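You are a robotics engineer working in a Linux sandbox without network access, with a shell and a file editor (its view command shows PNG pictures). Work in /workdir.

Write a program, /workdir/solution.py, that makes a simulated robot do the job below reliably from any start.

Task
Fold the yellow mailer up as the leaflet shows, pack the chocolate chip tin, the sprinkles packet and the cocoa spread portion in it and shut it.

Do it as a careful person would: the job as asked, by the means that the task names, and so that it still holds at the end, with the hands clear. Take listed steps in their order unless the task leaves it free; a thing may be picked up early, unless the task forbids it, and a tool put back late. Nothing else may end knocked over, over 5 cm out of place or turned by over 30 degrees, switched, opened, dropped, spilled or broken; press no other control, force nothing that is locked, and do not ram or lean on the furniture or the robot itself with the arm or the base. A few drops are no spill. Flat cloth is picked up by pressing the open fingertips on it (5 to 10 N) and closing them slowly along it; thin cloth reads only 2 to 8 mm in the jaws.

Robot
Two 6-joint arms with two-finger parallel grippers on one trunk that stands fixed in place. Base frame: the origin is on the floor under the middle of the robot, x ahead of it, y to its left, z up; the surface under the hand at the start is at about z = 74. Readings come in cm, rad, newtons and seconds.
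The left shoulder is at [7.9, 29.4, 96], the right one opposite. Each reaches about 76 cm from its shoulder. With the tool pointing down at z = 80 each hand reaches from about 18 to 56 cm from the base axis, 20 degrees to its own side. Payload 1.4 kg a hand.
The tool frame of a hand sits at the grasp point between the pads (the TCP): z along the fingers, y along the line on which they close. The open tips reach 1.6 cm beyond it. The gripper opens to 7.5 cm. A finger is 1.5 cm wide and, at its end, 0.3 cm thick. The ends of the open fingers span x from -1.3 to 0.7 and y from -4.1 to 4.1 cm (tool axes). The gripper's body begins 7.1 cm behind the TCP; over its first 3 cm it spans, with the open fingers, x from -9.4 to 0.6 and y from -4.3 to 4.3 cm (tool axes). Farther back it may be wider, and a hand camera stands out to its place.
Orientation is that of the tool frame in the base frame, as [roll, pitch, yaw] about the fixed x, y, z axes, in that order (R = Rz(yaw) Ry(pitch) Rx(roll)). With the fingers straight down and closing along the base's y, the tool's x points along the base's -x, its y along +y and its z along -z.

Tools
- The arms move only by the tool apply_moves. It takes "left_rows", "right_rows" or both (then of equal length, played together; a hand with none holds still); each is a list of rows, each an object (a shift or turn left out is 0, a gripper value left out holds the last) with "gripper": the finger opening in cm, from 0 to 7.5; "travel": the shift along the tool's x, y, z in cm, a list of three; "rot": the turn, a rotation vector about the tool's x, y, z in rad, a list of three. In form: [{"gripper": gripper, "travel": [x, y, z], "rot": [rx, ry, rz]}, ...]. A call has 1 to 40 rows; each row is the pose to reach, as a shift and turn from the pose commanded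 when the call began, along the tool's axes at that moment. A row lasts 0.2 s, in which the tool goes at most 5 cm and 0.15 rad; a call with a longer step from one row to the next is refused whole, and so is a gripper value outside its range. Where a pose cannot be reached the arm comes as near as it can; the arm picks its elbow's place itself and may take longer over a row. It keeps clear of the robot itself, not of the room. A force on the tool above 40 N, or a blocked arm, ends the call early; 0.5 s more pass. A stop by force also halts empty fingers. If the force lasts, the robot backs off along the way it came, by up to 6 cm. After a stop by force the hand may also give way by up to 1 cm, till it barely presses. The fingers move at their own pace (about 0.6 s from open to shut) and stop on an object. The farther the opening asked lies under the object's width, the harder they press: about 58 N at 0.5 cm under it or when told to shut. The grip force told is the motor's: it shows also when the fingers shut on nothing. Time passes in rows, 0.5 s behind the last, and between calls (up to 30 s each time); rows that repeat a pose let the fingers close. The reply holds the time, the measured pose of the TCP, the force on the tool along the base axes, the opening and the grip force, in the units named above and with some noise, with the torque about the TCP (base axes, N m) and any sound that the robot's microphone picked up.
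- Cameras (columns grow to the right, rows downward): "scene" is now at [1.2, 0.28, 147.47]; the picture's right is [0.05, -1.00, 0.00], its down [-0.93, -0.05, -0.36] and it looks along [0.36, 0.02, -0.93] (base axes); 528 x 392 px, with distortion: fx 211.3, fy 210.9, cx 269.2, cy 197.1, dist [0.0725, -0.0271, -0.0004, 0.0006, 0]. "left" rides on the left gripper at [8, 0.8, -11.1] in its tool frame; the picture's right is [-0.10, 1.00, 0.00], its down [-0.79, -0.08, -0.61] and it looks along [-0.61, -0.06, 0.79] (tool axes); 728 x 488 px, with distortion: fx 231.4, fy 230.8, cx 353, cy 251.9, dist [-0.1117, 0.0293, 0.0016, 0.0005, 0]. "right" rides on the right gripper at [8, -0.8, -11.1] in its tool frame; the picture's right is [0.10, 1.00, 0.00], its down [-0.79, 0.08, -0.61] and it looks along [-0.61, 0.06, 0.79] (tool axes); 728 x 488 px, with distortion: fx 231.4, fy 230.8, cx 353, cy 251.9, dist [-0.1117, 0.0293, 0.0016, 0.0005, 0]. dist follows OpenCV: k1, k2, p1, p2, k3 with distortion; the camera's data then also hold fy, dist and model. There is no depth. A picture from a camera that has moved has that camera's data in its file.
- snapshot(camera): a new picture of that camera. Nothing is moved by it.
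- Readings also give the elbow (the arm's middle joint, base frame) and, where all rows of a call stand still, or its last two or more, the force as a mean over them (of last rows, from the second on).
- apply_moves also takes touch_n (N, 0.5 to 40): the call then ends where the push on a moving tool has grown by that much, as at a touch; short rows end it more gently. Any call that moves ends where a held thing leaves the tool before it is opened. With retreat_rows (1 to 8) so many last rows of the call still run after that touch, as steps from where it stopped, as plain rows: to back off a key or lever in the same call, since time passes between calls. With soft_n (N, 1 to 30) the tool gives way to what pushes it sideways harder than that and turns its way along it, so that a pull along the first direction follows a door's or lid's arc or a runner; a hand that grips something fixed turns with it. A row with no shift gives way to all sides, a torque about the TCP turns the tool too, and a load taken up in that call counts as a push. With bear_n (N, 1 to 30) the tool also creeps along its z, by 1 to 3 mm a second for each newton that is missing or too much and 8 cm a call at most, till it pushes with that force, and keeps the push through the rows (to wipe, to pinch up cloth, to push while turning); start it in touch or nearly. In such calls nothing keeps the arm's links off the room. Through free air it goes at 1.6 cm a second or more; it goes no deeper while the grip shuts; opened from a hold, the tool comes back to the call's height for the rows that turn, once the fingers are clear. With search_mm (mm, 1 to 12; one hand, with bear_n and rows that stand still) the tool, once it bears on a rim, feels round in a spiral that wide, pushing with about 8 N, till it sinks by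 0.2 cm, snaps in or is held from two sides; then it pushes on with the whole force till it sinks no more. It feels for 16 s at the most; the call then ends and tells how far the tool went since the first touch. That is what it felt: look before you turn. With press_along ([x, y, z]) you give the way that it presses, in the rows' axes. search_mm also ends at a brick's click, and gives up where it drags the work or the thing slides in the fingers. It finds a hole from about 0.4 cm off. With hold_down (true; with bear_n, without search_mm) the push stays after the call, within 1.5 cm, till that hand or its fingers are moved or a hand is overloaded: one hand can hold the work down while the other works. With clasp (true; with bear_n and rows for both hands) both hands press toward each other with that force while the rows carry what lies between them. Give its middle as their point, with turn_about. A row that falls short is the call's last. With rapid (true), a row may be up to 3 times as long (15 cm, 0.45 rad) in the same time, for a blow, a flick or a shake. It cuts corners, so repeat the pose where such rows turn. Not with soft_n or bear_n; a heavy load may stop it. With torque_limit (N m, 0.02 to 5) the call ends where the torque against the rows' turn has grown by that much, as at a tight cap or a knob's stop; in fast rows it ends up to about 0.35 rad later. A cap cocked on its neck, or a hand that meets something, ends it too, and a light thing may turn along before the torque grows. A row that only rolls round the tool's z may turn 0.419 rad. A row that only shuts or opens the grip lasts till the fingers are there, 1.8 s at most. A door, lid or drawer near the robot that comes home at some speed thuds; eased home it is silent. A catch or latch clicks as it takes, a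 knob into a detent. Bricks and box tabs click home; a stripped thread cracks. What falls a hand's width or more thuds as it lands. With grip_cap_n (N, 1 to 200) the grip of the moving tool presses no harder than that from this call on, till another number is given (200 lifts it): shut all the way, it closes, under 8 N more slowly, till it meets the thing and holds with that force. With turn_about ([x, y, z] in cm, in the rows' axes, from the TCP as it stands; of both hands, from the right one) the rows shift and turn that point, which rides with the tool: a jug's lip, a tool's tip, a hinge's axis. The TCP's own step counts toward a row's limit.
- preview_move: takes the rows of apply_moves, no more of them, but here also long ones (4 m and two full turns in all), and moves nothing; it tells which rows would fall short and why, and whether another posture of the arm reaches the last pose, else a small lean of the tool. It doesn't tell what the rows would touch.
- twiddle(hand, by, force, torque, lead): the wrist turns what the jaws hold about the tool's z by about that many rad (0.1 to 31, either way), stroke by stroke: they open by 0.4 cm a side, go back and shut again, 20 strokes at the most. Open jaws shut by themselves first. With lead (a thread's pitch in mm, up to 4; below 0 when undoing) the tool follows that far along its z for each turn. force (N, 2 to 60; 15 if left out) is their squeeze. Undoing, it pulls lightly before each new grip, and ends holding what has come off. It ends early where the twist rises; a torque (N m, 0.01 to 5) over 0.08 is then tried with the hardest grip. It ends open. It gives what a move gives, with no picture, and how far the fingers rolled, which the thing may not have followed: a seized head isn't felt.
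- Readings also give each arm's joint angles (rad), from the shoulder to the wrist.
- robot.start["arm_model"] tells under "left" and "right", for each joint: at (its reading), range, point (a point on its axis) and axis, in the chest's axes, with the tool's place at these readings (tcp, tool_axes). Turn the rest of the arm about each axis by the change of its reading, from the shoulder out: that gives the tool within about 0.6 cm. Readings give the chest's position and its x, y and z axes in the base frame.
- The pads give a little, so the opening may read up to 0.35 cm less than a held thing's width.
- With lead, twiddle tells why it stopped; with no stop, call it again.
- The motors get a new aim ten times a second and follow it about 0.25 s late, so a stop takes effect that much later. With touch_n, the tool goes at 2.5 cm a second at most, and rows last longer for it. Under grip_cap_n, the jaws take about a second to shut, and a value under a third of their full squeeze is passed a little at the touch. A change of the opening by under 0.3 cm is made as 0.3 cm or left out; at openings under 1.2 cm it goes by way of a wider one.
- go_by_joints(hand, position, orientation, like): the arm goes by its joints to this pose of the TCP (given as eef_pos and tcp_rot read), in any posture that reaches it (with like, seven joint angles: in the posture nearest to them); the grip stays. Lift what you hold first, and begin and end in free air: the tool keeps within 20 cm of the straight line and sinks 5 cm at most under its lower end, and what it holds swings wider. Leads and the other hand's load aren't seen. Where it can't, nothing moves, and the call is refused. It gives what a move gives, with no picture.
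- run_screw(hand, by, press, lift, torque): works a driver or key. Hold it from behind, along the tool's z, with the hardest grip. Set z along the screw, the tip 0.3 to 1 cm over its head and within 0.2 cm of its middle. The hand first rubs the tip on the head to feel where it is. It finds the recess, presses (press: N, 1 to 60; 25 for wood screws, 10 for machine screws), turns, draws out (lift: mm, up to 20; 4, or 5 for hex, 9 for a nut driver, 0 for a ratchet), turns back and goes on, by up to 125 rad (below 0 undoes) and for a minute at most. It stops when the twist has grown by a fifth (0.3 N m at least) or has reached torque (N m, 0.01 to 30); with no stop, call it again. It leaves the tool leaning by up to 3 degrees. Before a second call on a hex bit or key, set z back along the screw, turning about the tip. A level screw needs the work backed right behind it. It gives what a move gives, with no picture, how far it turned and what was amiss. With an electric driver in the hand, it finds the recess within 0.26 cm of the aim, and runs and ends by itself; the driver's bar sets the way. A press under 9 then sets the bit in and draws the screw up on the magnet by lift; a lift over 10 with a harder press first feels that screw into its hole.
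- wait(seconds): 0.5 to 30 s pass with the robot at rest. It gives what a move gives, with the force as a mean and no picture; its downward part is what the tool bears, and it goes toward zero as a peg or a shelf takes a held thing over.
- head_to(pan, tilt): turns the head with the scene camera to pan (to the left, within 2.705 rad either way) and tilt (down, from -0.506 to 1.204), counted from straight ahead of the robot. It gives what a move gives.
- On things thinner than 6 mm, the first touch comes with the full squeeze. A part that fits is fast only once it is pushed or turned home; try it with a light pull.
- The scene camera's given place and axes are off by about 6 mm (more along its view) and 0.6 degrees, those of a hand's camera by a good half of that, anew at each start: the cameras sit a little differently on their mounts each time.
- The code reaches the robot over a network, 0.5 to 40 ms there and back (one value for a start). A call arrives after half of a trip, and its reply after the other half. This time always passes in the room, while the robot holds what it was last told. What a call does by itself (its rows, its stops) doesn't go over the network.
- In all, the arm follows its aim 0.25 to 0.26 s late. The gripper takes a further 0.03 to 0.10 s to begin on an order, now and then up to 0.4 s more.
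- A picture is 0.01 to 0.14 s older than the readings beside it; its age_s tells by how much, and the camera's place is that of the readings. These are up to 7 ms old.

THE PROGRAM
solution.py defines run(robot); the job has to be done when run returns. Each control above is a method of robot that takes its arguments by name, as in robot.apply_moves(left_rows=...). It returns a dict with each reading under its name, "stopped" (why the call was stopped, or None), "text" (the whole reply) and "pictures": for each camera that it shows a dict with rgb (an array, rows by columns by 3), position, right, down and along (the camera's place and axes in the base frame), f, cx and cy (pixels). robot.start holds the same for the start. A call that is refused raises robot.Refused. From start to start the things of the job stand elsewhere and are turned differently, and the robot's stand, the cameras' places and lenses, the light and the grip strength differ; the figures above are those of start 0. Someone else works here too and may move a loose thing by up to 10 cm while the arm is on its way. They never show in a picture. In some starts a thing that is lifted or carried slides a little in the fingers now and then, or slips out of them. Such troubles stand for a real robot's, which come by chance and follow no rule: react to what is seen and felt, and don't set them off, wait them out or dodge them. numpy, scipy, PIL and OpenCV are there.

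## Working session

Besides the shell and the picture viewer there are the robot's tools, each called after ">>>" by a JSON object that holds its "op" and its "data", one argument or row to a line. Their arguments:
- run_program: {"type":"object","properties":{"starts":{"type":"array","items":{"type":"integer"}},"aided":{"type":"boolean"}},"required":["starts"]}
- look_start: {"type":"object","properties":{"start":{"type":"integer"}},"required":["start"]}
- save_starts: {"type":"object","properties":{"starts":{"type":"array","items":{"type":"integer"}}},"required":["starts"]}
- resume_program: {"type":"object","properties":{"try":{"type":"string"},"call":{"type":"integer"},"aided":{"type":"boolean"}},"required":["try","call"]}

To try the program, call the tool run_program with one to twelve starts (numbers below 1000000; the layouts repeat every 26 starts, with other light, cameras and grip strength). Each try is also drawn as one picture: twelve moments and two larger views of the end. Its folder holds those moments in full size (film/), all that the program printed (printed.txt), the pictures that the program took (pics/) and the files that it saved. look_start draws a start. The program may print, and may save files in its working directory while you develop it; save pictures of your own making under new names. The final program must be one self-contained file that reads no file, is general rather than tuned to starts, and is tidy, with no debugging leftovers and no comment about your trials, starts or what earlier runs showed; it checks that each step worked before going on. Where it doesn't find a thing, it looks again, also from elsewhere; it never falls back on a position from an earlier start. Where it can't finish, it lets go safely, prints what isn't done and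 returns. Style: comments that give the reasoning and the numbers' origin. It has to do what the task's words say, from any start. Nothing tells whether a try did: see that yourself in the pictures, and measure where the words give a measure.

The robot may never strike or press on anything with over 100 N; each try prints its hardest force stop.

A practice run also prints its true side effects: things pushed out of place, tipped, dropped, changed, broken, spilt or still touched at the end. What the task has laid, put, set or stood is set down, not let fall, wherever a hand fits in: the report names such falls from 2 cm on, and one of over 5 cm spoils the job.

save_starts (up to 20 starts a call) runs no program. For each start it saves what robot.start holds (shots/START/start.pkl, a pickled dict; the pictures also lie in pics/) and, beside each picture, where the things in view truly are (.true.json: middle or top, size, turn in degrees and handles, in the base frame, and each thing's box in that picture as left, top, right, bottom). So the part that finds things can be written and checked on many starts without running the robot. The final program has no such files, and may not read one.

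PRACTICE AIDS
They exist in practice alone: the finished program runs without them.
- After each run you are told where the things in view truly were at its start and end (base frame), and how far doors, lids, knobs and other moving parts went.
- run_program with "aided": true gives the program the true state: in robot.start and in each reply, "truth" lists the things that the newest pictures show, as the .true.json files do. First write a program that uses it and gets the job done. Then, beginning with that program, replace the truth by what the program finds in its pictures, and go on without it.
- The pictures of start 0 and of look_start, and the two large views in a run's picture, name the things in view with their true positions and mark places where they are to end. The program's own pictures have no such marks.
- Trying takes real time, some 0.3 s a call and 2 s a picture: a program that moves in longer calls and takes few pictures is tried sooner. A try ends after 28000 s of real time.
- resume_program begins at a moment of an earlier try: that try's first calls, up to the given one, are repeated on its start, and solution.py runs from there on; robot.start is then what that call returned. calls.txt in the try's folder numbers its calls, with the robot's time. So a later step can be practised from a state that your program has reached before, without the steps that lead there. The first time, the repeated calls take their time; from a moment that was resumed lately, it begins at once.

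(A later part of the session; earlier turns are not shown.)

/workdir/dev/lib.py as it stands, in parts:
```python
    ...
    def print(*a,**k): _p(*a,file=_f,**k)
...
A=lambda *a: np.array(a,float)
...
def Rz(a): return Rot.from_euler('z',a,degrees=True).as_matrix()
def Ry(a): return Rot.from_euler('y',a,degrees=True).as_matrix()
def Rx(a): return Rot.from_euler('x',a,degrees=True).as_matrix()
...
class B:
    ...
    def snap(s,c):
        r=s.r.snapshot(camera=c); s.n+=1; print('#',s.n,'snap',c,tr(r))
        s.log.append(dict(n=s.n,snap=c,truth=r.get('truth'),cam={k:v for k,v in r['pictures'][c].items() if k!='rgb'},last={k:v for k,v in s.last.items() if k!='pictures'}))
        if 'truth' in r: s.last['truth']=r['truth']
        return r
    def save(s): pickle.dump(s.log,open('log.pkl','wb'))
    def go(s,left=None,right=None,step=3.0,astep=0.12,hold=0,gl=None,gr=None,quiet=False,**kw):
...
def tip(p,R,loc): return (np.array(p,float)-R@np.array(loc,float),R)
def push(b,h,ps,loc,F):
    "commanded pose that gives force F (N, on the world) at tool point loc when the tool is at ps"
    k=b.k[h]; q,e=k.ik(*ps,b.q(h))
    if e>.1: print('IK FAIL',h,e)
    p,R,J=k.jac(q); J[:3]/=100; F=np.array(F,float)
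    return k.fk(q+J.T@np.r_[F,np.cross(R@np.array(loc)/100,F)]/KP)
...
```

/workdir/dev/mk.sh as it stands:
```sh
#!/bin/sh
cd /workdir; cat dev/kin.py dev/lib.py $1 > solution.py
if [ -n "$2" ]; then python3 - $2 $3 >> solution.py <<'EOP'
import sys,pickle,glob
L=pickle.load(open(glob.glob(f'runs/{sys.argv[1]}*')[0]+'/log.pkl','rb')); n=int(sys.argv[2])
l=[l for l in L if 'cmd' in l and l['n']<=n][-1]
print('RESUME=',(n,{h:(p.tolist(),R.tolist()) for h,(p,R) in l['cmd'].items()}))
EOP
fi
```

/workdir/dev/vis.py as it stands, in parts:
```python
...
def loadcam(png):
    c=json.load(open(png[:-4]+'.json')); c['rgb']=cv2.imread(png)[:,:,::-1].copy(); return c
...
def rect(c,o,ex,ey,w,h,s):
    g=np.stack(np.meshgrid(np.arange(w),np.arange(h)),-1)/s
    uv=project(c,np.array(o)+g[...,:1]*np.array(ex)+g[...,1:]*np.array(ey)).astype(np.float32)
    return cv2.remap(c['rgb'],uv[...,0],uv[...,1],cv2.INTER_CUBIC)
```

View /workdir/start0/pics/000_scene.png

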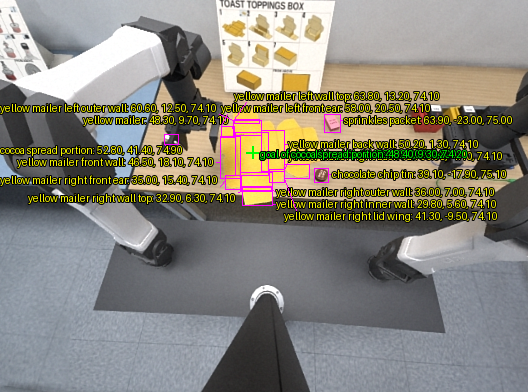

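```bash
cd /workdir; ls v shots/0 shots/0/pics runs/016_start4 runs/016_start4/pics; cat dev/vis.py; cat dev/t5.py; cat dev/e10.py; cat dev/mont.py; cat shots/4/pics/*scene.true.json | head -c 6000
```

```text
runs/016_start4:
calls.txt
film
film.png
log.pkl
out.txt
pics
printed.txt
solution.py

runs/016_start4/pics:
000_left.json
000_left.png
000_right.json
000_right.png
000_scene.json
000_scene.png
002_scene.json
002_scene.png
004_left.json
004_left.png
006_left.json
006_left.png
009_left.json
009_left.png
011_left.json
011_left.png
015_right.json
015_right.png
017_right.json
017_right.png
019_right.json
019_right.png
022_right.json
022_right.png
024_right.json
024_right.png

shots/0:
pics
start.pkl

shots/0/pics:
000_left.json
000_left.png
000_left.true.json
000_right.json
000_right.png
000_right.true.json
000_scene.json
000_scene.png
000_scene.true.json

v:
a.png
all.png
import numpy as np, cv2, json
def loadcam(png):
    c=json.load(open(png[:-4]+'.json')); c['rgb']=cv2.imread(png)[:,:,::-1].copy(); return c
def project(c,P):
    P=np.asarray(P,float); d=(P-c['position'])@np.array([c['right'],c['down'],c['along']]).T
    z=np.maximum(d[...,2],1e-3); x=d[...,0]/z; y=d[...,1]/z; r=x*x+y*y
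    k1,k2,p1,p2,k3=c['dist']; r=np.minimum(r,6); f=1+k1*r+k2*r*r+k3*r**3
    return np.stack([c['f']*(x*f+2*p1*x*y+p2*(r+2*x*x))+c['cx'],c['fy']*(y*f+p1*(r+2*y*y)+2*p2*x*y)+c['cy']],-1)
def rect(c,o,ex,ey,w,h,s):
    g=np.stack(np.meshgrid(np.arange(w),np.arange(h)),-1)/s
    uv=project(c,np.array(o)+g[...,:1]*np.array(ex)+g[...,1:]*np.array(ey)).astype(np.float32)
    return cv2.remap(c['rgb'],uv[...,0],uv[...,1],cv2.INTER_CUBIC)
exec(open('dev/vis.py').read())
import glob
fs=sorted(glob.glob('runs/016*/pics/*_left.png'))[1:]
a=np.radians(-93.3); U=np.array([np.cos(a),np.sin(a),0]); V=np.array([-np.sin(a),np.cos(a),0]); C=np.array([42.9,2.3,74.15])
S=24; T=[]
for f in (fs[1],fs[2]):
    c=loadcam(f); im=rect(c,C-24*U+30*V,U,-V,30*S,44*S,S).copy()
    for u in range(-24,6,2):
        for v in range(-14,30,2): cv2.circle(im,((u+24)*S,(30-v)*S),2 if u%10 or v%10 else 4,(0,0,255),-1)
    T.append(im)
cv2.imwrite('v/a.png',np.hstack(T)[:,:,::-1])
def run(robot):
    b=B(robot)
    b.go((A(30,40,98.),D),(A(30,-40,98.),D),quiet=True); b.snap('scene')
    c,M=b.mailer(); W=lambda u,v,z: c+M@A(u,v,z)
    for p,R in ((A(50,16,86),Ry(-10)@D),(A(52,8,86),Ry(-10)@D),(A(66,10,86),Rz(-10)@Ry(-30)@D),(A(40,8,80),D)):
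        b.go((p,R),gl=0,quiet=True); b.snap('left')
    b.go((A(36,10,84),D),quiet=True)
    b.go(right=(A(36,-6,83),Rz(90)@Ry(-35)@D),gr=7.5,quiet=True); b.snap('right')
    b.go((A(36,10,84),Rz(80)@D),quiet=True); b.snap('right')
    b.go((A(36,10,84),Rz(80)@D),gl=7.5,hold=4,quiet=True); b.snap('right')
    b.go((A(36,10,84),D),quiet=True); b.snap('right')
    b.go((A(36,12,84),Rx(-50)@D),quiet=True); b.snap('right')
    b.save()
import sys,glob
from PIL import Image
def mont(files,out='v/a.png',cols=2,scale=1.0,rot=True):
    ims=[]
    for f in files:
        im=Image.open(f).convert('RGB')
        if rot and ('left' in f or 'right' in f): im=im.rotate(180)
        if 'scene' in f: im=im.crop((120,60,420,261)).resize((728,488),Image.LANCZOS)
        ims.append(im.resize((int(728*scale),int(488*scale)),Image.LANCZOS))
    w,h=ims[0].size
    W=Image.new('RGB',(w*cols,h*((len(ims)+cols-1)//cols)))
    for i,im in enumerate(ims): W.paste(im,((i%cols)*w,(i//cols)*h))
    W.save(out)
if __name__=='__main__':
    run=sorted(glob.glob(f'runs/{sys.argv[1]}*'))[0] if sys.argv[1]!='-' else sorted(glob.glob('runs/*'))[-1]
    cols=int(sys.argv[2]); sc=float(sys.argv[3])
    al=[f for f in sorted(glob.glob(run+'/pics/*.png')) if '/000_' not in f]
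    fs=[al[int(i)] for i in sys.argv[4:]] if len(sys.argv)>4 else al
    print([f.split('/')[-1] for f in fs]); mont(fs,cols=cols,scale=sc)
{"time_s": 0.0, "things": [{"name": "yellow mailer", "centre": [42.9, 2.3, 74.1], "size": [19.1, 11.2, 0.2], "yaw": -93.0, "tilt": 0, "foot_top_z": [74.0, 74.2], "box": [247, 180, 304, 215]}, {"name": "chocolate chip tin", "centre": [49.0, -20.5, 75.1], "size": [5.0, 5.0, 2.2], "yaw": -142.0, "tilt": 0, "foot_top_z": [74.0, 76.2], "box": [334, 188, 344, 194]}, {"name": "yellow mailer inside", "top": [43.3, 2.3, 74.2], "size": [15.2, 8.6], "yaw": -93.0}, {"name": "sprinkles packet", "centre": [42.1, -30.5, 75.0], "size": [4.0, 6.5, 2.0], "yaw": 30.0, "tilt": 0, "foot_top_z": [74.0, 76.0], "box": [360, 198, 385, 217]}, {"name": "cocoa spread portion", "centre": [40.4, 35.2, 74.9], "size": [4.2, 5.6, 1.8], "yaw": -142.0, "tilt": 0, "foot_top_z": [74.0, 75.8], "box": [172, 183, 190, 200]}, {"name": "yellow mailer right front ear", "centre": [33.8, -9.0, 74.1], "handles": [[34.1, -10.9, 74.1]], "moves": "turns", "axis": [-1.0, 0.06, 0.0], "pivot": [33.7, -6.5, 74.1], "now": -0.0, "shut_open": [90.0, 0.0], "box": [299, 215, 316, 232]}, {"name": "yellow mailer right wall top", "centre": [42.0, -13.5, 74.1], "moves": "turns", "axis": [-1.0, 0.06, 0.0], "pivot": [42.0, -13.2, 74.1], "now": 0.0, "shut_open": [90.0, 0.0], "box": [319, 190, 323, 217]}, {"name": "yellow mailer right outer wall", "centre": [42.2, -10.2, 74.1], "moves": "turns", "axis": [-1.0, 0.06, 0.0], "pivot": [42.4, -7.2, 74.1], "now": -0.0, "shut_open": [90.0, 0.0], "box": [301, 187, 321, 218]}, {"name": "yellow mailer right inner wall", "centre": [41.8, -16.6, 74.1], "handles": [[41.7, -18.8, 74.1]], "moves": "turns", "axis": [-1.0, 0.06, 0.0], "pivot": [42.0, -13.7, 74.1],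 "now": 0.0, "shut_open": [90.0, 0.0], "box": [320, 191, 340, 220]}, {"name": "yellow mailer left front ear", "centre": [35.1, 14.6, 74.1], "handles": [[35.6, 16.5, 74.1]], "moves": "turns", "axis": [1.0, -0.06, 0.0], "pivot": [34.8, 12.2, 74.1], "now": -0.0, "shut_open": [90.0, 0.0], "box": [229, 204, 247, 222]}, {"name": "yellow mailer front wall", "centre": [34.3, 2.8, 74.1], "moves": "turns", "axis": [0.06, 1.0, 0.0], "pivot": [37.3, 2.7, 74.1], "now": 0.0, "shut_open": [90.0, 0.0], "box": [244, 206, 301, 231]}, {"name": "yellow mailer left outer wall", "centre": [43.6, 14.9, 74.1], "moves": "turns", "axis": [1.0, -0.06, 0.0], "pivot": [43.4, 11.9, 74.1], "now": -0.0, "shut_open": [90.0, 0.0], "box": [229, 178, 253, 206]}, {"name": "yellow mailer left wall top", "centre": [43.8, 18.2, 74.1], "moves": "turns", "axis": [1.0, -0.06, 0.0], "pivot": [43.8, 17.9, 74.1], "now": 0.0, "shut_open": [90.0, 0.0], "box": [228, 188, 233, 203]}, {"name": "yellow mailer left inner wall", "centre": [44.0, 21.3, 74.1], "handles": [[44.1, 23.5, 74.1]], "moves": "turns", "axis": [1.0, -0.06, 0.0], "pivot": [43.8, 18.4, 74.1], "now": 0.0, "shut_open": [90.0, 0.0], "box": [212, 175, 234, 203]}, {"name": "yellow mailer right back ear", "centre": [50.7, -9.9, 74.1], "handles": [[50.2, -11.8, 74.1]], "moves": "turns", "axis": [-1.0, 0.06, 0.0], "pivot": [51.0, -7.5, 74.1], "now": 0.0, "shut_open": [90.0, 0.0], "box": [304, 174, 319, 188]}, {"name": "yellow mailer back wall", "centre": [51.5, 1.9, 74.1], "moves": "turns", "axis": [-0.06, -1.0, 0.0], "pivot": [48.5, 2.0, 74.1], "now": -0.0, "shut_open": [90.0, 0.0], "box": [253, 166, 306, 187]}]}
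```

```bash
cd /workdir; python3 dev/t5.py; cp v/a.png v/b.png; python3 dev/mont.py 016 2 1.0 1 3 5 7 8 9; python3 -c "
import json
for t in json.load(open('shots/0/pics/000_scene.true.json'))['things']: print(t)
"
```

```text
['004_left.png', '009_left.png', '015_right.png', '019_right.png', '022_right.png', '024_right.png']
{'name': 'yellow mailer', 'centre': [48.3, 9.7, 74.1], 'size': [19.1, 11.2, 0.2], 'yaw': -168.0, 'tilt': 0, 'foot_top_z': [74.0, 74.2], 'box': [235, 132, 268, 175]}
{'name': 'chocolate chip tin', 'centre': [39.1, -17.9, 75.1], 'size': [5.0, 5.0, 2.2], 'yaw': 157.0, 'tilt': 0, 'foot_top_z': [74.0, 76.2], 'box': [314, 168, 328, 182]}
{'name': 'yellow mailer inside', 'top': [48.4, 9.3, 74.2], 'size': [15.2, 8.6], 'yaw': -168.0}
{'name': 'sprinkles packet', 'centre': [63.9, -23.0, 75.0], 'size': [4.0, 6.5, 2.0], 'yaw': 111.0, 'tilt': 0, 'foot_top_z': [74.0, 76.0], 'box': [324, 114, 340, 132]}
{'name': 'cocoa spread portion', 'centre': [52.8, 41.4, 74.9], 'size': [4.2, 5.6, 1.8], 'yaw': 156.0, 'tilt': 0, 'foot_top_z': [74.0, 75.8], 'box': [164, 134, 178, 144]}
{'name': 'yellow mailer right front ear', 'centre': [35.0, 15.4, 74.1], 'handles': [[33.2, 14.6, 74.1]], 'moves': 'turns', 'axis': [-0.22, 0.98, 0.0], 'pivot': [37.3, 16.2, 74.1], 'now': -0.0, 'shut_open': [90.0, 0.0], 'box': [225, 175, 241, 189]}
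{'name': 'yellow mailer front wall', 'centre': [46.5, 18.1, 74.1], 'moves': 'turns', 'axis': [0.98, 0.22, 0.0], 'pivot': [47.1, 15.2, 74.1], 'now': 0.0, 'shut_open': [90.0, 0.0], 'box': [220, 136, 240, 178]}
{'name': 'yellow mailer right outer wall', 'centre': [36.0, 7.0, 74.1], 'moves': 'turns', 'axis': [-0.22, 0.98, 0.0], 'pivot': [39.0, 7.7, 74.1], 'now': -0.0, 'shut_open': [90.0, 0.0], 'box': [240, 172, 272, 190]}
{'name': 'yellow mailer right wall top', 'centre': [32.9, 6.3, 74.1], 'moves': 'turns', 'axis': [-0.22, 0.98, 0.0], 'pivot': [33.1, 6.4, 74.1], 'now': -0.0, 'shut_open': [90.0, 0.0], 'box': [242, 186, 271, 191]}
{'name': 'yellow mailer right inner wall', 'centre': [29.8, 5.6, 74.1], 'handles': [[27.6, 5.2, 74.1]], 'moves': 'turns', 'axis': [-0.22, 0.98, 0.0], 'pivot': [32.6, 6.3, 74.1], 'now': -0.0, 'shut_open': [90.0, 0.0], 'box': [242, 187, 272, 205]}
{'name': 'yellow mailer right back ear', 'centre': [38.6, -1.1, 74.1], 'handles': [[36.6, -1.1, 74.1]], 'moves': 'turns', 'axis': [-0.22, 0.98, 0.0], 'pivot': [41.1, -0.7, 74.1], 'now': 0.0, 'shut_open': [90.0, 0.0], 'box': [269, 169, 284, 182]}
{'name': 'yellow mailer left front ear', 'centre': [58.0, 20.5, 74.1], 'handles': [[60.0, 20.6, 74.1]], 'moves': 'turns', 'axis': [0.22, -0.98, 0.0], 'pivot': [55.6, 20.2, 74.1], 'now': -0.0, 'shut_open': [90.0, 0.0], 'box': [221, 126, 234, 137]}
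{'name': 'yellow mailer back wall', 'centre': [50.2, 1.3, 74.1], 'moves': 'turns', 'axis': [-0.98, -0.22, 0.0], 'pivot': [49.5, 4.3, 74.1], 'now': -0.0, 'shut_open': [90.0, 0.0], 'box': [261, 130, 284, 171]}
{'name': 'yellow mailer left outer wall', 'centre': [60.6, 12.5, 74.1], 'moves': 'turns', 'axis': [0.22, -0.98, 0.0], 'pivot': [57.7, 11.8, 74.1], 'now': -0.0, 'shut_open': [90.0, 0.0], 'box': [233, 120, 261, 135]}
{'name': 'yellow mailer left wall top', 'centre': [63.8, 13.2, 74.1], 'moves': 'turns', 'axis': [0.22, -0.98, 0.0], 'pivot': [63.5, 13.1, 74.1], 'now': 0.0, 'shut_open': [90.0, 0.0], 'box': [234, 119, 259, 123]}
{'name': 'yellow mailer right lid wing', 'centre': [41.3, -9.5, 74.1], 'handles': [[39.5, -11.1, 74.1]], 'moves': 'turns', 'axis': [-0.22, 0.98, 0.0], 'pivot': [43.5, -8.8, 74.1], 'now': 0.0, 'shut_open': [90.0, 0.0], 'box': [284, 164, 309, 178]}
```

View /workdir/v/b.png

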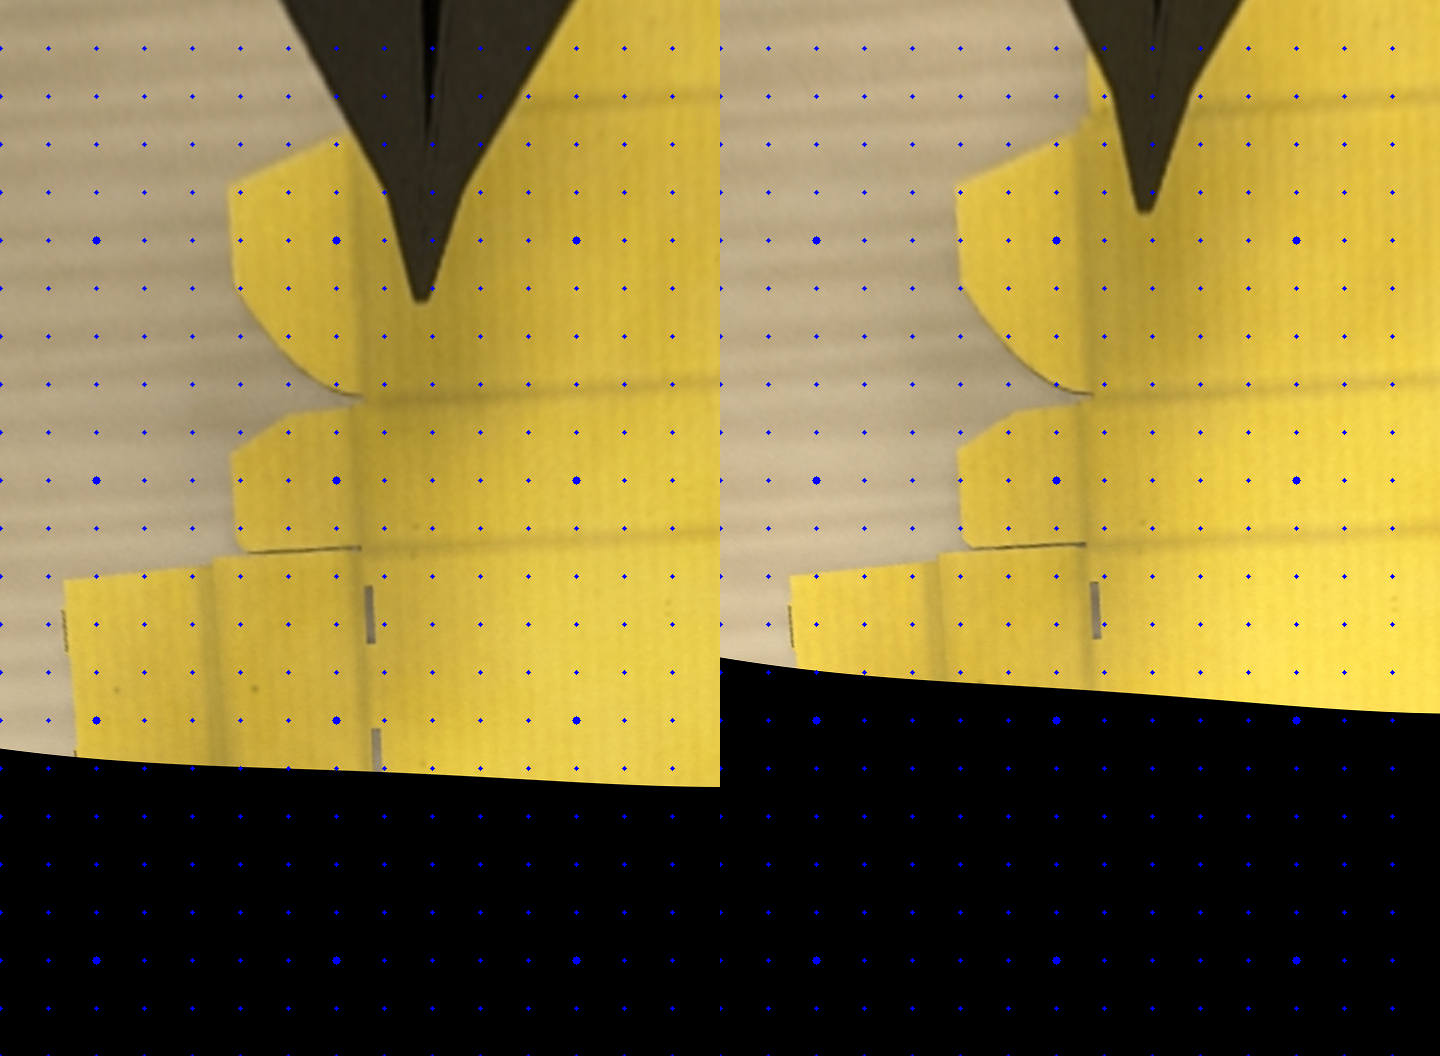

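View /workdir/v/a.png

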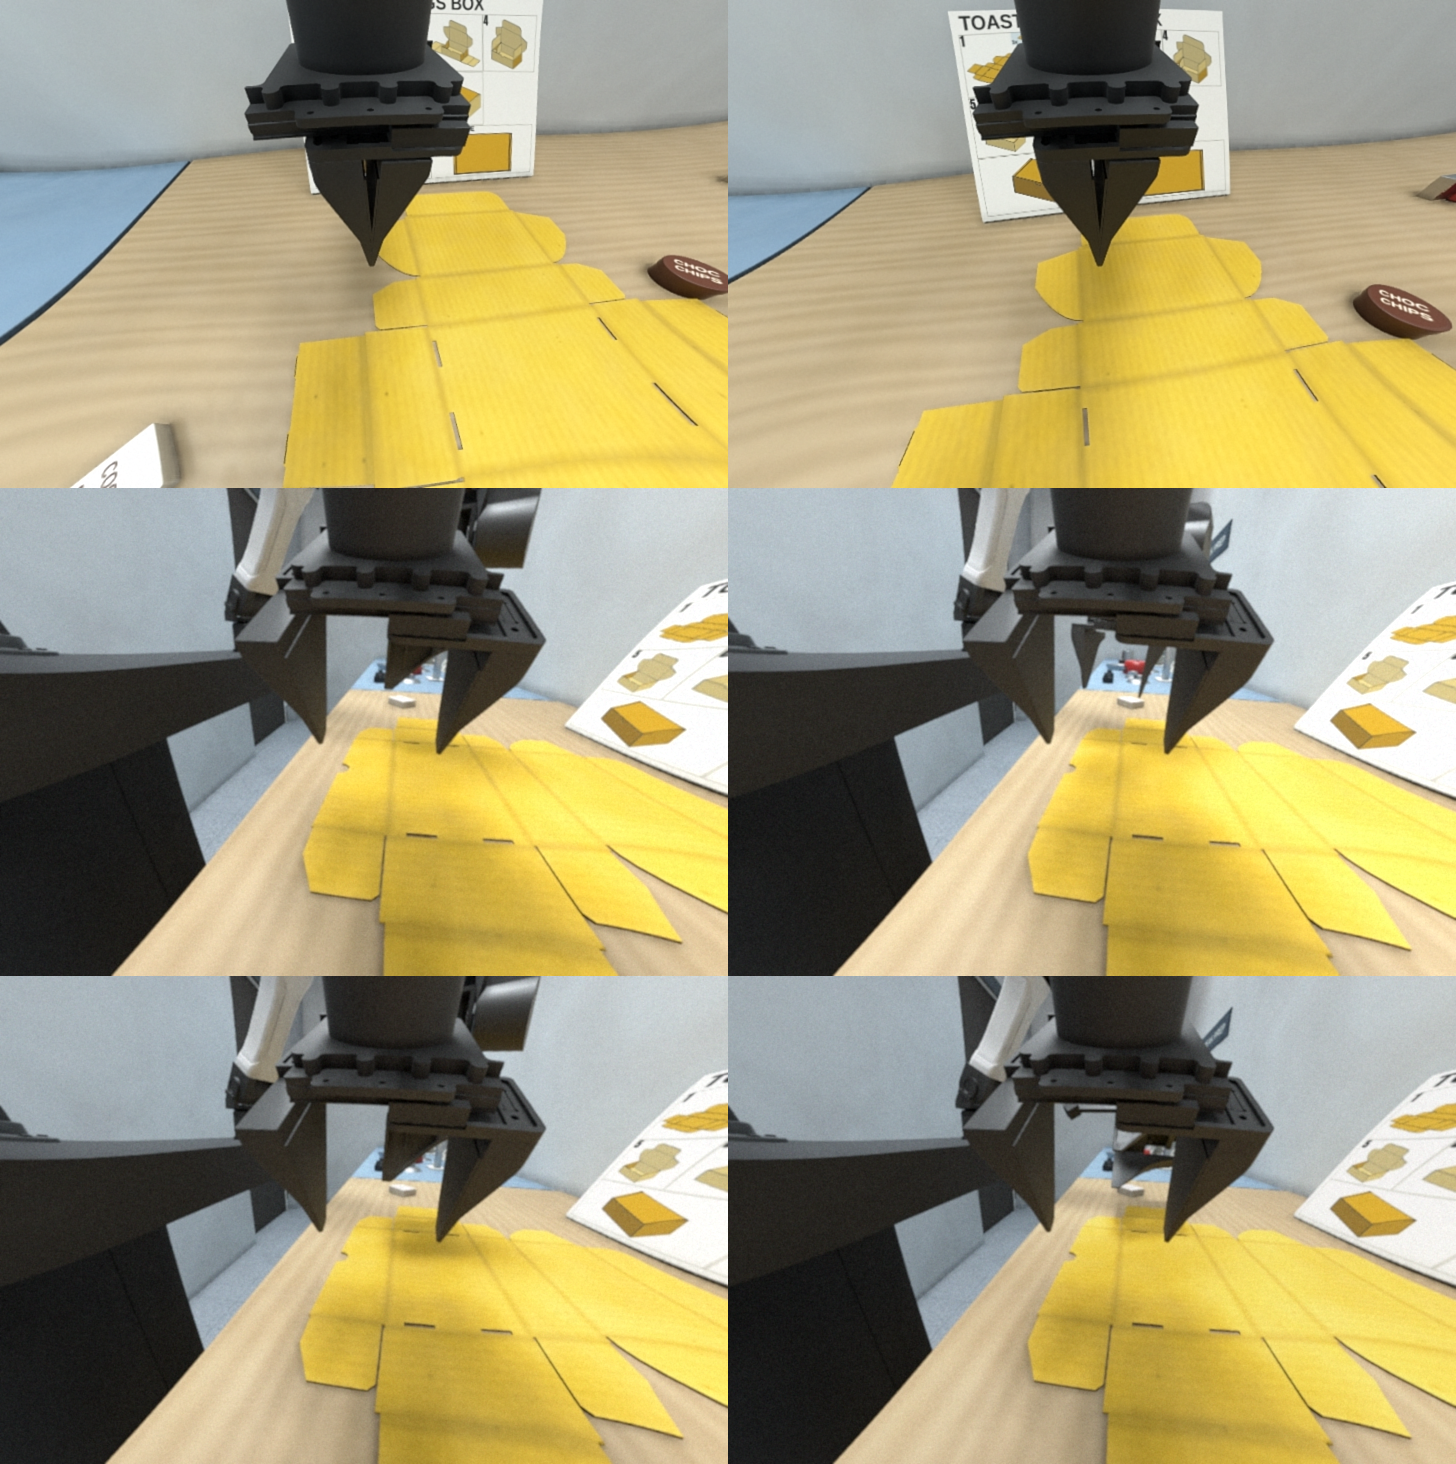

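```bash
cd /workdir; python3 - <<'E'
import json,glob,numpy as np,pickle
from collections import defaultdict
acc=defaultdict(list)
for n in range(26):
    T={}
    for f in glob.glob(f'shots/{n}/pics/*.true.json'):
        for t in json.load(open(f))['things']: T[t['name']]=t
    m=T['yellow mailer']; c=np.array(m['centre'])
    s=pickle.load(open(f'shots/{n}/start.pkl','rb'))
    print(n,m['centre'],m['yaw'],m['size'],[T[k]['centre'][:2] if k in T else None for k in('chocolate chip tin','sprinkles packet','cocoa spread portion')],s['chest position'])
    a=np.radians(m['yaw']); M=np.array([[np.cos(a),np.sin(a),0],[-np.sin(a),np.cos(a),0],[0,0,1]])
    for k,t in T.items():
        if 'pivot' in t:
            acc[k[14:]].append(np.r_[M@(t['centre']-c),M@(t['pivot']-c),M@(t.get('handles',[t['centre']])[0]-c)])
np.set_printoptions(precision=2,suppress=True)
for k,v in acc.items(): print(k,len(v),np.mean(v,0)[[0,1,3,4,6,7]])
print({k:v for k,v in s['pictures']['left'].items() if k!='rgb'}); print([k for k in s])
E
```

```text
0 [48.3, 9.7, 74.1] -168.0 [19.1, 11.2, 0.2] [[39.1, -17.9], [63.9, -23.0], [52.8, 41.4]] [-0.01, 0.0, 95.99]
1 [51.1, 4.6, 74.1] 4.0 [19.1, 11.2, 0.2] [[41.0, -24.5], [58.6, -29.4], [32.9, 36.1]] [-0.01, -0.0, 96.01]
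2 [42.1, -3.7, 74.1] -89.0 [19.1, 11.2, 0.2] [[38.4, -33.7], [56.4, -26.1], [38.7, 35.4]] [-0.01, -0.0, 96.0]
3 [47.0, 4.7, 74.1] -162.0 [19.1, 11.2, 0.2] [[40.0, -22.6], [68.5, -21.3], [43.8, 29.0]] [-0.02, 0.0, 95.98]
4 [42.9, 2.3, 74.1] -93.0 [19.1, 11.2, 0.2] [[49.0, -20.5], [42.1, -30.5], [40.4, 35.2]] [-0.0, -0.0, 95.99]
5 [45.2, -12.5, 74.1] -130.0 [19.1, 11.2, 0.2] [[40.0, -37.1], [47.2, -47.3], [56.8, 27.8]] [0.01, 0.01, 96.0]
6 [46.2, 19.1, 74.1] -93.0 [19.1, 11.2, 0.2] [[41.1, -17.7], [53.4, -8.6], [54.7, 49.7]] [-0.02, -0.0, 96.01]
7 [45.1, 14.0, 74.1] -119.0 [19.1, 11.2, 0.2] [[36.2, -18.3], [33.4, -10.3], [43.9, 37.3]] [0.01, 0.01, 96.0]
8 [39.4, 11.4, 74.1] -107.0 [19.1, 11.2, 0.2] [[44.9, -18.3], [63.8, -24.7], [42.9, 41.3]] [-0.0, -0.0, 96.0]
9 [53.5, 5.2, 74.1] 39.0 [19.1, 11.2, 0.2] [[64.8, -13.2], [47.8, -22.1], [61.6, 29.9]] [0.01, 0.0, 96.01]
10 [38.8, -6.1, 74.1] -126.0 [19.1, 11.2, 0.2] [[62.6, -35.1], [50.1, -40.6], [43.1, 20.0]] [0.03, 0.02, 95.98]
11 [45.4, 17.1, 74.1] -149.0 [19.1, 11.2, 0.2] [[44.7, -16.3], [36.0, -6.3], [44.6, 41.9]] [-0.01, 0.01, 95.99]
12 [43.1, 13.3, 74.1] -99.0 [19.1, 11.2, 0.2] [[35.9, -16.0], [46.5, -22.1], [43.7, 45.3]] [0.01, -0.01, 96.02]
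13 [47.9, -6.1, 74.1] 22.0 [19.1, 11.2, 0.2] [[39.0, -34.2], [60.7, -26.2], [36.9, 41.5]] [0.01, 0.0, 96.01]
14 [41.3, 7.1, 74.1] -93.0 [19.1, 11.2, 0.2] [[46.7, -20.6], [63.5, -26.5], [65.9, 34.0]] [0.0, 0.02, 95.99]
15 [37.2, 1.2, 74.1] -66.0 [19.1, 11.2, 0.2] [[46.8, -27.8], [57.4, -20.3], [56.3, 27.4]] [0.02, -0.01, 95.99]
16 [42.5, 21.3, 74.1] 95.0 [19.1, 11.2, 0.2] [[42.7, -26.1], [32.5, -20.2], [37.0, 50.2]] [0.01, -0.0, 96.0]
17 [43.0, -14.4, 74.1] -95.0 [19.1, 11.2, 0.2] [[68.0, -25.6], [57.2, -27.6], [46.2, 23.2]] [-0.0, -0.02, 95.98]
18 [54.0, 11.8, 74.1] 111.0 [19.1, 11.2, 0.2] [[39.9, -13.3], [49.0, -12.6], [39.3, 40.1]] [-0.01, 0.0, 95.99]
19 [49.0, 7.7, 74.1] 84.0 [19.1, 11.2, 0.2] [[47.5, -48.6], [43.3, -27.4], [44.9, 40.4]] [-0.01, 0.0, 96.0]
20 [47.7, -20.6, 74.1] -28.0 [19.1, 11.2, 0.2] [[44.8, -36.6], [41.2, -46.3], [37.8, 11.0]] [0.01, -0.01, 96.0]
21 [56.6, 14.7, 74.1] 120.0 [19.1, 11.2, 0.2] [[51.3, -30.3], [65.7, -20.4], [50.4, 44.6]] [0.01, 0.0, 96.01]
22 [45.8, -5.7, 74.1] -72.0 [19.1, 11.2, 0.2] [[41.2, -35.2], [51.7, -34.0], [55.5, 23.6]] [-0.01, -0.01, 96.0]
23 [49.0, 8.6, 74.1] 161.0 [19.1, 11.2, 0.2] [[47.2, -37.1], [56.6, -26.3], [49.1, 40.9]] [-0.01, -0.0, 96.01]
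24 [45.4, 12.5, 74.1] 69.0 [19.1, 11.2, 0.2] [[44.5, -27.1], [56.6, -4.1], [41.8, 38.6]] [0.0, 0.01, 96.0]
25 [46.7, -7.3, 74.1] -121.0 [19.1, 11.2, 0.2] [[47.5, -47.1], [46.3, -35.1], [48.6, 24.7]] [0.01, 0.01, 96.01]
right front ear 18 [11.81 -8.44  9.35 -8.64 13.74 -8.04]
front wall 18 [ 0.   -8.56  0.   -5.61  0.   -8.56]
right outer wall 22 [12.6   0.01  9.56 -0.02 12.6   0.01]
right wall top 19 [15.83 -0.   15.6   0.   15.83 -0.  ]
right inner wall 18 [19.    0.   16.06  0.01 21.2   0.  ]
right back ear 21 [11.8   8.44  9.34  8.64 13.73  8.05]
left front ear 20 [-11.79  -8.45  -9.33  -8.65 -13.73  -8.06]
back wall 20 [-0.02  8.62 -0.01  5.6  -0.02  8.62]
left outer wall 23 [-12.61  -0.    -9.6   -0.01 -12.61  -0.  ]
left wall top 20 [-15.84  -0.03 -15.59  -0.02 -15.84  -0.03]
right lid wing 13 [11.01 17.23  8.75 17.   13.15 18.37]
left back ear 15 [-11.81   8.41  -9.34   8.65 -13.74   8.05]
left lid wing 10 [-11.    17.24  -8.76  17.   -13.17  18.38]
left inner wall 17 [-19.02  -0.01 -16.06  -0.   -21.21  -0.02]
lid 12 [ 0.01 17.08  0.01 11.61  0.01 17.08]
tuck flap 9 [-0.01 25.27 -0.01 22.57 -0.03 27.17]
{'position': array([ 19.12,   4.85, 105.89]), 'right': array([0.1 , 0.99, 0.  ]), 'down': array([ 0.78, -0.08,  0.62]), 'along': array([ 0.62, -0.06, -0.78]), 'f': 231.4, 'cx': 353.0, 'cy': 251.9, 'fy': 230.8, 'dist': array([-0.11,  0.03,  0.  ,  0.  ,  0.  ]), 'model': 'radial', 'age_s': 0.04}
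['stopped', 'text', 't', 'left_eef_pos', 'left_tcp_rot', 'left_wrist_force', 'left_moment', 'left_width', 'left_grasp_force', 'left_joint angles', 'left_elbow', 'right_eef_pos', 'right_tcp_rot', 'right_wrist_force', 'right_moment', 'right_width', 'right_grasp_force', 'right_joint angles', 'right_elbow', 'chest position', 'chest axes', 'head pan, tilt', 'pictures', 'arm_model']
```

```bash
cd /workdir
cat > dev/e11.py <<'E'
def run(robot):
    b=B(robot)
    b.go((A(30,40,98.),D),(A(30,-40,98.),D),quiet=True); b.snap('scene')
    for h,s in(('left',1),('right',-1)):
        g=lambda p,R,w=None,**k: b.go(**{h:(A(p[0],s*p[1],p[2]),R),'g'+h[0]:w},quiet=True,hold=2,**k)
        for p,R,w in (((40,14,92),D,7.5),((36,6,84),D,0),((50,16,84),Rz(-30*s)@Ry(-25)@D,0),((44,12,82),Rx(-50*s)@D,0),((50,6,84),Rx(-40*s)@D,7.5),
                    ((44,10,84),Rz(-90*s)@D,0),((44,4,84),Rz(-90*s)@Ry(-30)@D,0),((40,6,82),Ry(-45)@Rz(-90*s)@D,0),((56,8,86),Ry(-45)@Rz(-90*s)@D,4),((34,8,84),Rz(60*s)@D,0),((30,16,84),Rz(-20*s)@D,0),((44,16,80),Rx(-30*s)@D,7.5)):
            g(p,R,w); b.snap(h)
        ps=tip(A(44,15*s,74.15),D,A(0,0,1.6))
        g((44,15,78),D,7.5); b.snap(h)
        for F in (5,20):
            b.go(**{h:push(b,h,ps,A(0,0,1.6),A(0,0,-F))},step=.6,hold=3); b.snap(h)
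        g((44,15,84),D); b.snap(h); b.snap('scene')
        g((30,40,98),D)
    # the left hand seen from the right one
    b.go(right=(A(30,-12,92),Rz(90)@Ry(-60)@D),gr=7.5,quiet=True)
    for R,w in((Rz(0)@D,0),(Rz(-90)@D,0),(Rz(-90)@D,7.5),(Rz(40)@D,7.5)):
        b.go((A(44,8,84),R),gl=w,hold=3,quiet=True); b.snap('right')
    b.save()
E
sh dev/mk.sh dev/e11.py
```

```text
(no output)
```

>>> {"op": "run_program", "data": {
  "starts": [4],
  "aided": true
}}

```text
start 4: the program ran to its end; ended at 111 s after 79 calls; force stops 0; side effects: none; picture: runs/017_start4/film.png
truly, at the start (base frame, cm): yellow mailer middle [42.9, 2.3, 74.1], turned -93.0 degrees; chocolate chip tin middle [49.0, -20.5, 75.1], turned -142.0 degrees; yellow mailer inside top [43.3, 2.3, 74.2], turned -93.0 degrees; sprinkles packet middle [42.1, -30.5, 75.0], turned 30.0 degrees; cocoa spread portion middle [40.4, 35.2, 74.9], turned -142.0 degrees; yellow mailer right front ear middle [33.8, -9.0, 74.1], turned to -0.0 degrees (shut 90.0, open 0.0); yellow mailer right wall top middle [42.0, -13.5, 74.1], turned to 0.0 degrees (shut 90.0, open 0.0); yellow mailer right outer wall middle [42.2, -10.2, 74.1], turned to -0.0 degrees (shut 90.0, open 0.0); yellow mailer right inner wall middle [41.8, -16.6, 74.1], turned to 0.0 degrees (shut 90.0, open 0.0); yellow mailer left front ear middle [35.1, 14.6, 74.1], turned to -0.0 degrees (shut 90.0, open 0.0); yellow mailer front wall middle [34.3, 2.8, 74.1], turned to 0.0 degrees (shut 90.0, open 0.0); yellow mailer left outer wall middle [43.6, 14.9, 74.1], turned to -0.0 degrees (shut 90.0, open 0.0); yellow mailer left wall top middle [43.8, 18.2, 74.1], turned to 0.0 degrees (shut 90.0, open 0.0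); yellow mailer left inner wall middle [44.0, 21.3, 74.1], turned to 0.0 degrees (shut 90.0, open 0.0); yellow mailer right back ear middle [50.7, -9.9, 74.1], turned to 0.0 degrees (shut 90.0, open 0.0); yellow mailer back wall middle [51.5, 1.9, 74.1], turned to -0.0 degrees (shut 90.0, open 0.0)
truly, at the end (base frame, cm): yellow mailer middle [42.8, 2.4, 74.1], turned -93.0 degrees; chocolate chip tin middle [49.0, -20.5, 75.1], turned -142.0 degrees; yellow mailer inside top [43.2, 2.3, 74.2], turned -93.0 degrees; sprinkles packet middle [42.1, -30.5, 75.0], turned 30.0 degrees; cocoa spread portion middle [40.4, 35.2, 74.9], turned -142.0 degrees; yellow mailer left outer wall middle [43.5, 14.9, 74.1], turned to 0.0 degrees (shut 90.0, open 0.0); yellow mailer left back ear middle [51.9, 13.7, 74.1], turned to 0.0 degrees (shut 90.0, open 0.0); yellow mailer left wall top middle [43.7, 18.2, 74.1], turned to -0.0 degrees (shut 90.0, open 0.0); yellow mailer back wall middle [51.4, 1.9, 74.1], turned to -0.0 degrees (shut 90.0, open 0.0); yellow mailer left front ear middle [35.0, 14.6, 74.1], turned to 0.0 degrees (shut 90.0, open 0.0); yellow mailer front wall middle [34.2, 2.8, 74.1], turned to 0.0 degrees (shut 90.0, open 0.0); yellow mailer left inner wall middle [43.9, 21.3, 74.1], turned to -0.0 degrees (shut 90.0, open 0.0); yellow mailer right front ear middle [33.7, -9.0, 74.1], turned to 0.0 degrees (shut 90.0, open 0.0); yellow mailer left lid wing middle [60.6, 12.4, 74.1], turned to 0.0 degrees (shut 90.0, open 0.0); yellow mailer lid middle [59.9, 1.4, 74.1], turned to 0.0 degrees (shut 90.0, open 0.0); yellow mailer right outer wall middle [42.1, -10.2, 74.1], turned to -0.0 degrees (shut 90.0, open 0.0)
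truly, parts that move: yellow mailer right front ear turns from 90 (shut) to 0 (open) degrees: -0 at the start, -0 to -0 on the way, 0 at the end; yellow mailer right wall top turns from 90 (shut) to 0 (open) degrees: 0 at the start, 0 to 0.2 on the way, 0.2 at the end; yellow mailer right outer wall turns from 90 (shut) to 0 (open) degrees: -0 at the start, -0 to -0 on the way, -0 at the end; yellow mailer right inner wall turns from 90 (shut) to 0 (open) degrees: 0 at the start, -0.2 to 0 on the way, -0.2 at the end; yellow mailer left front ear turns from 90 (shut) to 0 (open) degrees: -0 at the start, -0 to -0 on the way, 0 at the end; yellow mailer front wall turns from 90 (shut) to 0 (open) degrees: 0 at the start, 0 to 0 on the way, 0 at the end; yellow mailer left outer wall turns from 90 (shut) to 0 (open) degrees: -0 at the start, -0 to -0 on the way, 0 at the end; yellow mailer left wall top turns from 90 (shut) to 0 (open) degrees: 0 at the start, 0 to 0 on the way, -0 at the end
```

```bash
cd /workdir; cat runs/017*/out.txt | grep -v snap; ls runs/017*/pics/*.png | wc -l; cat runs/017*/pics/004_left.json; python3 dev/mont.py 017 2 1.0 35 36 37 38
```

```text
# 29 l t 39.9 cmd [43.65 15.26 74.52] err [ 0.36 -0.11  1.21] [-0.7 -0.5 -0. ] F [0.6, 0.4, 3.4] w 7.5
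      M[42.9, 2.3, 74.1] y-93.0 t0
# 31 l t 42.5 cmd [42.37 16.1  70.9 ] err [ 1.61 -0.93  4.53] [-2.6 -2.4  0. ] F [0.4, 2.2, 18.1] w 7.48
      M[42.9, 2.3, 74.1] y-93.0 t0
# 63 r t 85.0 cmd [ 43.65 -15.26  74.52] err [ 0.28 -0.04  1.26] [ 0.7 -0.5  0. ] F [-2.9, -0.8, 3.9] w 7.46
      M[42.8, 2.4, 74.1] y-93.0 t0
# 65 r t 87.6 cmd [ 42.37 -16.1   70.91] err [1.53 0.79 4.63] [ 2.6 -2.3 -0. ] F [0.4, -2.0, 19.0] w 7.46
      M[42.8, 2.4, 74.1] y-93.0 t0
42
{"position": [31.91, 14.93, 103.18], "right": [0.1014, 0.9949, 0.0028], "down": [0.78, -0.0813, 0.6204], "along": [0.6174, -0.0607, -0.7843], "f": 231.4, "cx": 353.0, "cy": 251.9, "fy": 230.8, "dist": [-0.1117, 0.0293, 0.0016, 0.0005, 0], "model": "radial", "age_s": 0.079}['087_right.png', '090_right.png', '092_right.png', '095_right.png']
```

View /workdir/v/a.png

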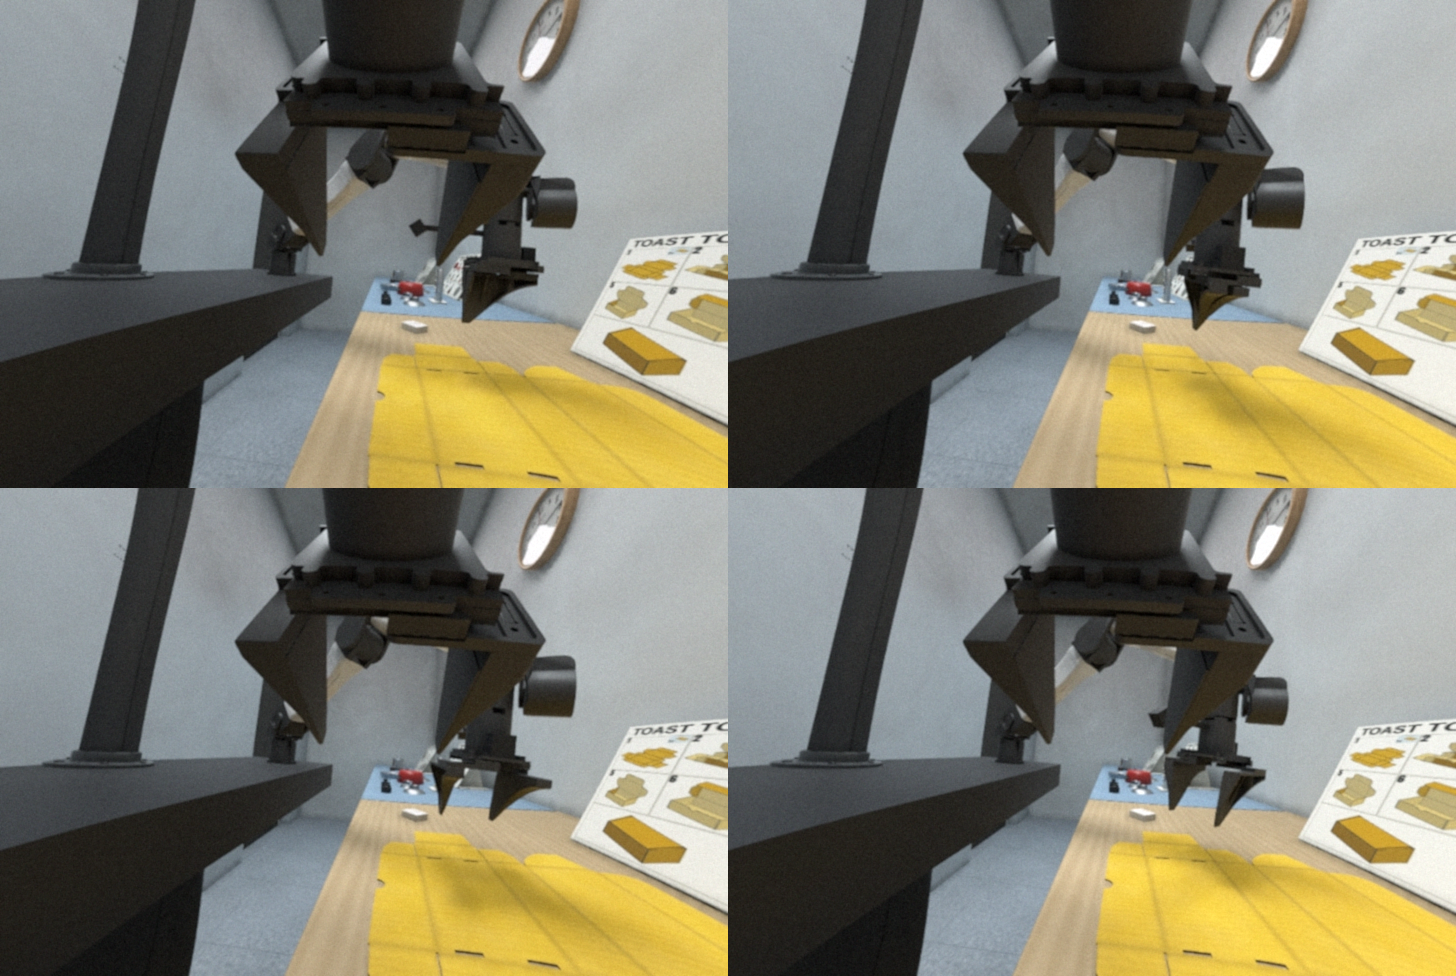

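```bash
cd /workdir; cat > dev/t6.py <<'E'
exec(open('dev/vis.py').read())
import glob,pickle
from scipy.spatial.transform import Rotation as Rot
L=[l for l in pickle.load(open(glob.glob('runs/017*/log.pkl')[0],'rb')) if 'snap' in l]
fs=[f for f in sorted(glob.glob('runs/017*/pics/*.png')) if '/000_' not in f]
T=[];S=22
for k,(f,l) in enumerate(list(zip(fs,L))[-4:]):
    c=loadcam(f); r=l['last']; p=np.array(r['left_eef_pos']); R=Rot.from_euler('xyz',r['left_tcp_rot']).as_matrix()
    d=p-c['position']; d[2]=0; d/=np.linalg.norm(d); ex=np.array([d[1],-d[0],0]); print('ex in tool',(R.T@ex).round(2),'view',(R.T@d).round(2),np.linalg.norm(p-c['position']))
    im=rect(c,p-14*ex+[0,0,26],ex,np.array([0,0,-1.]),30*S,31*S,S)
    im=(255*(im/255.)**.5).astype(np.uint8).copy()
    for u in range(-14,16,2):
        for v in range(-4,26,2): cv2.circle(im,((u+14)*S,(26-v)*S),2 if u%10 or v%10 else 4,(255,0,0),-1)
    T.append(im)
cv2.imwrite('v/a.png',np.vstack([np.hstack(T[:2]),np.hstack(T[2:])])[:,:,::-1])
E
python3 dev/t6.py
```

```text
ex in tool [-0.93 -0.36  0.01] view [-0.36  0.93 -0.01] 36.898354976882096
ex in tool [-0.37  0.93 -0.01] view [ 0.93  0.37 -0.  ] 37.10014285686781
ex in tool [-0.36  0.93 -0.02] view [0.93 0.36 0.  ] 37.111725909744486
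ex in tool [-0.5  -0.87 -0.01] view [-0.87  0.5  -0.  ] 36.708870862504064
```

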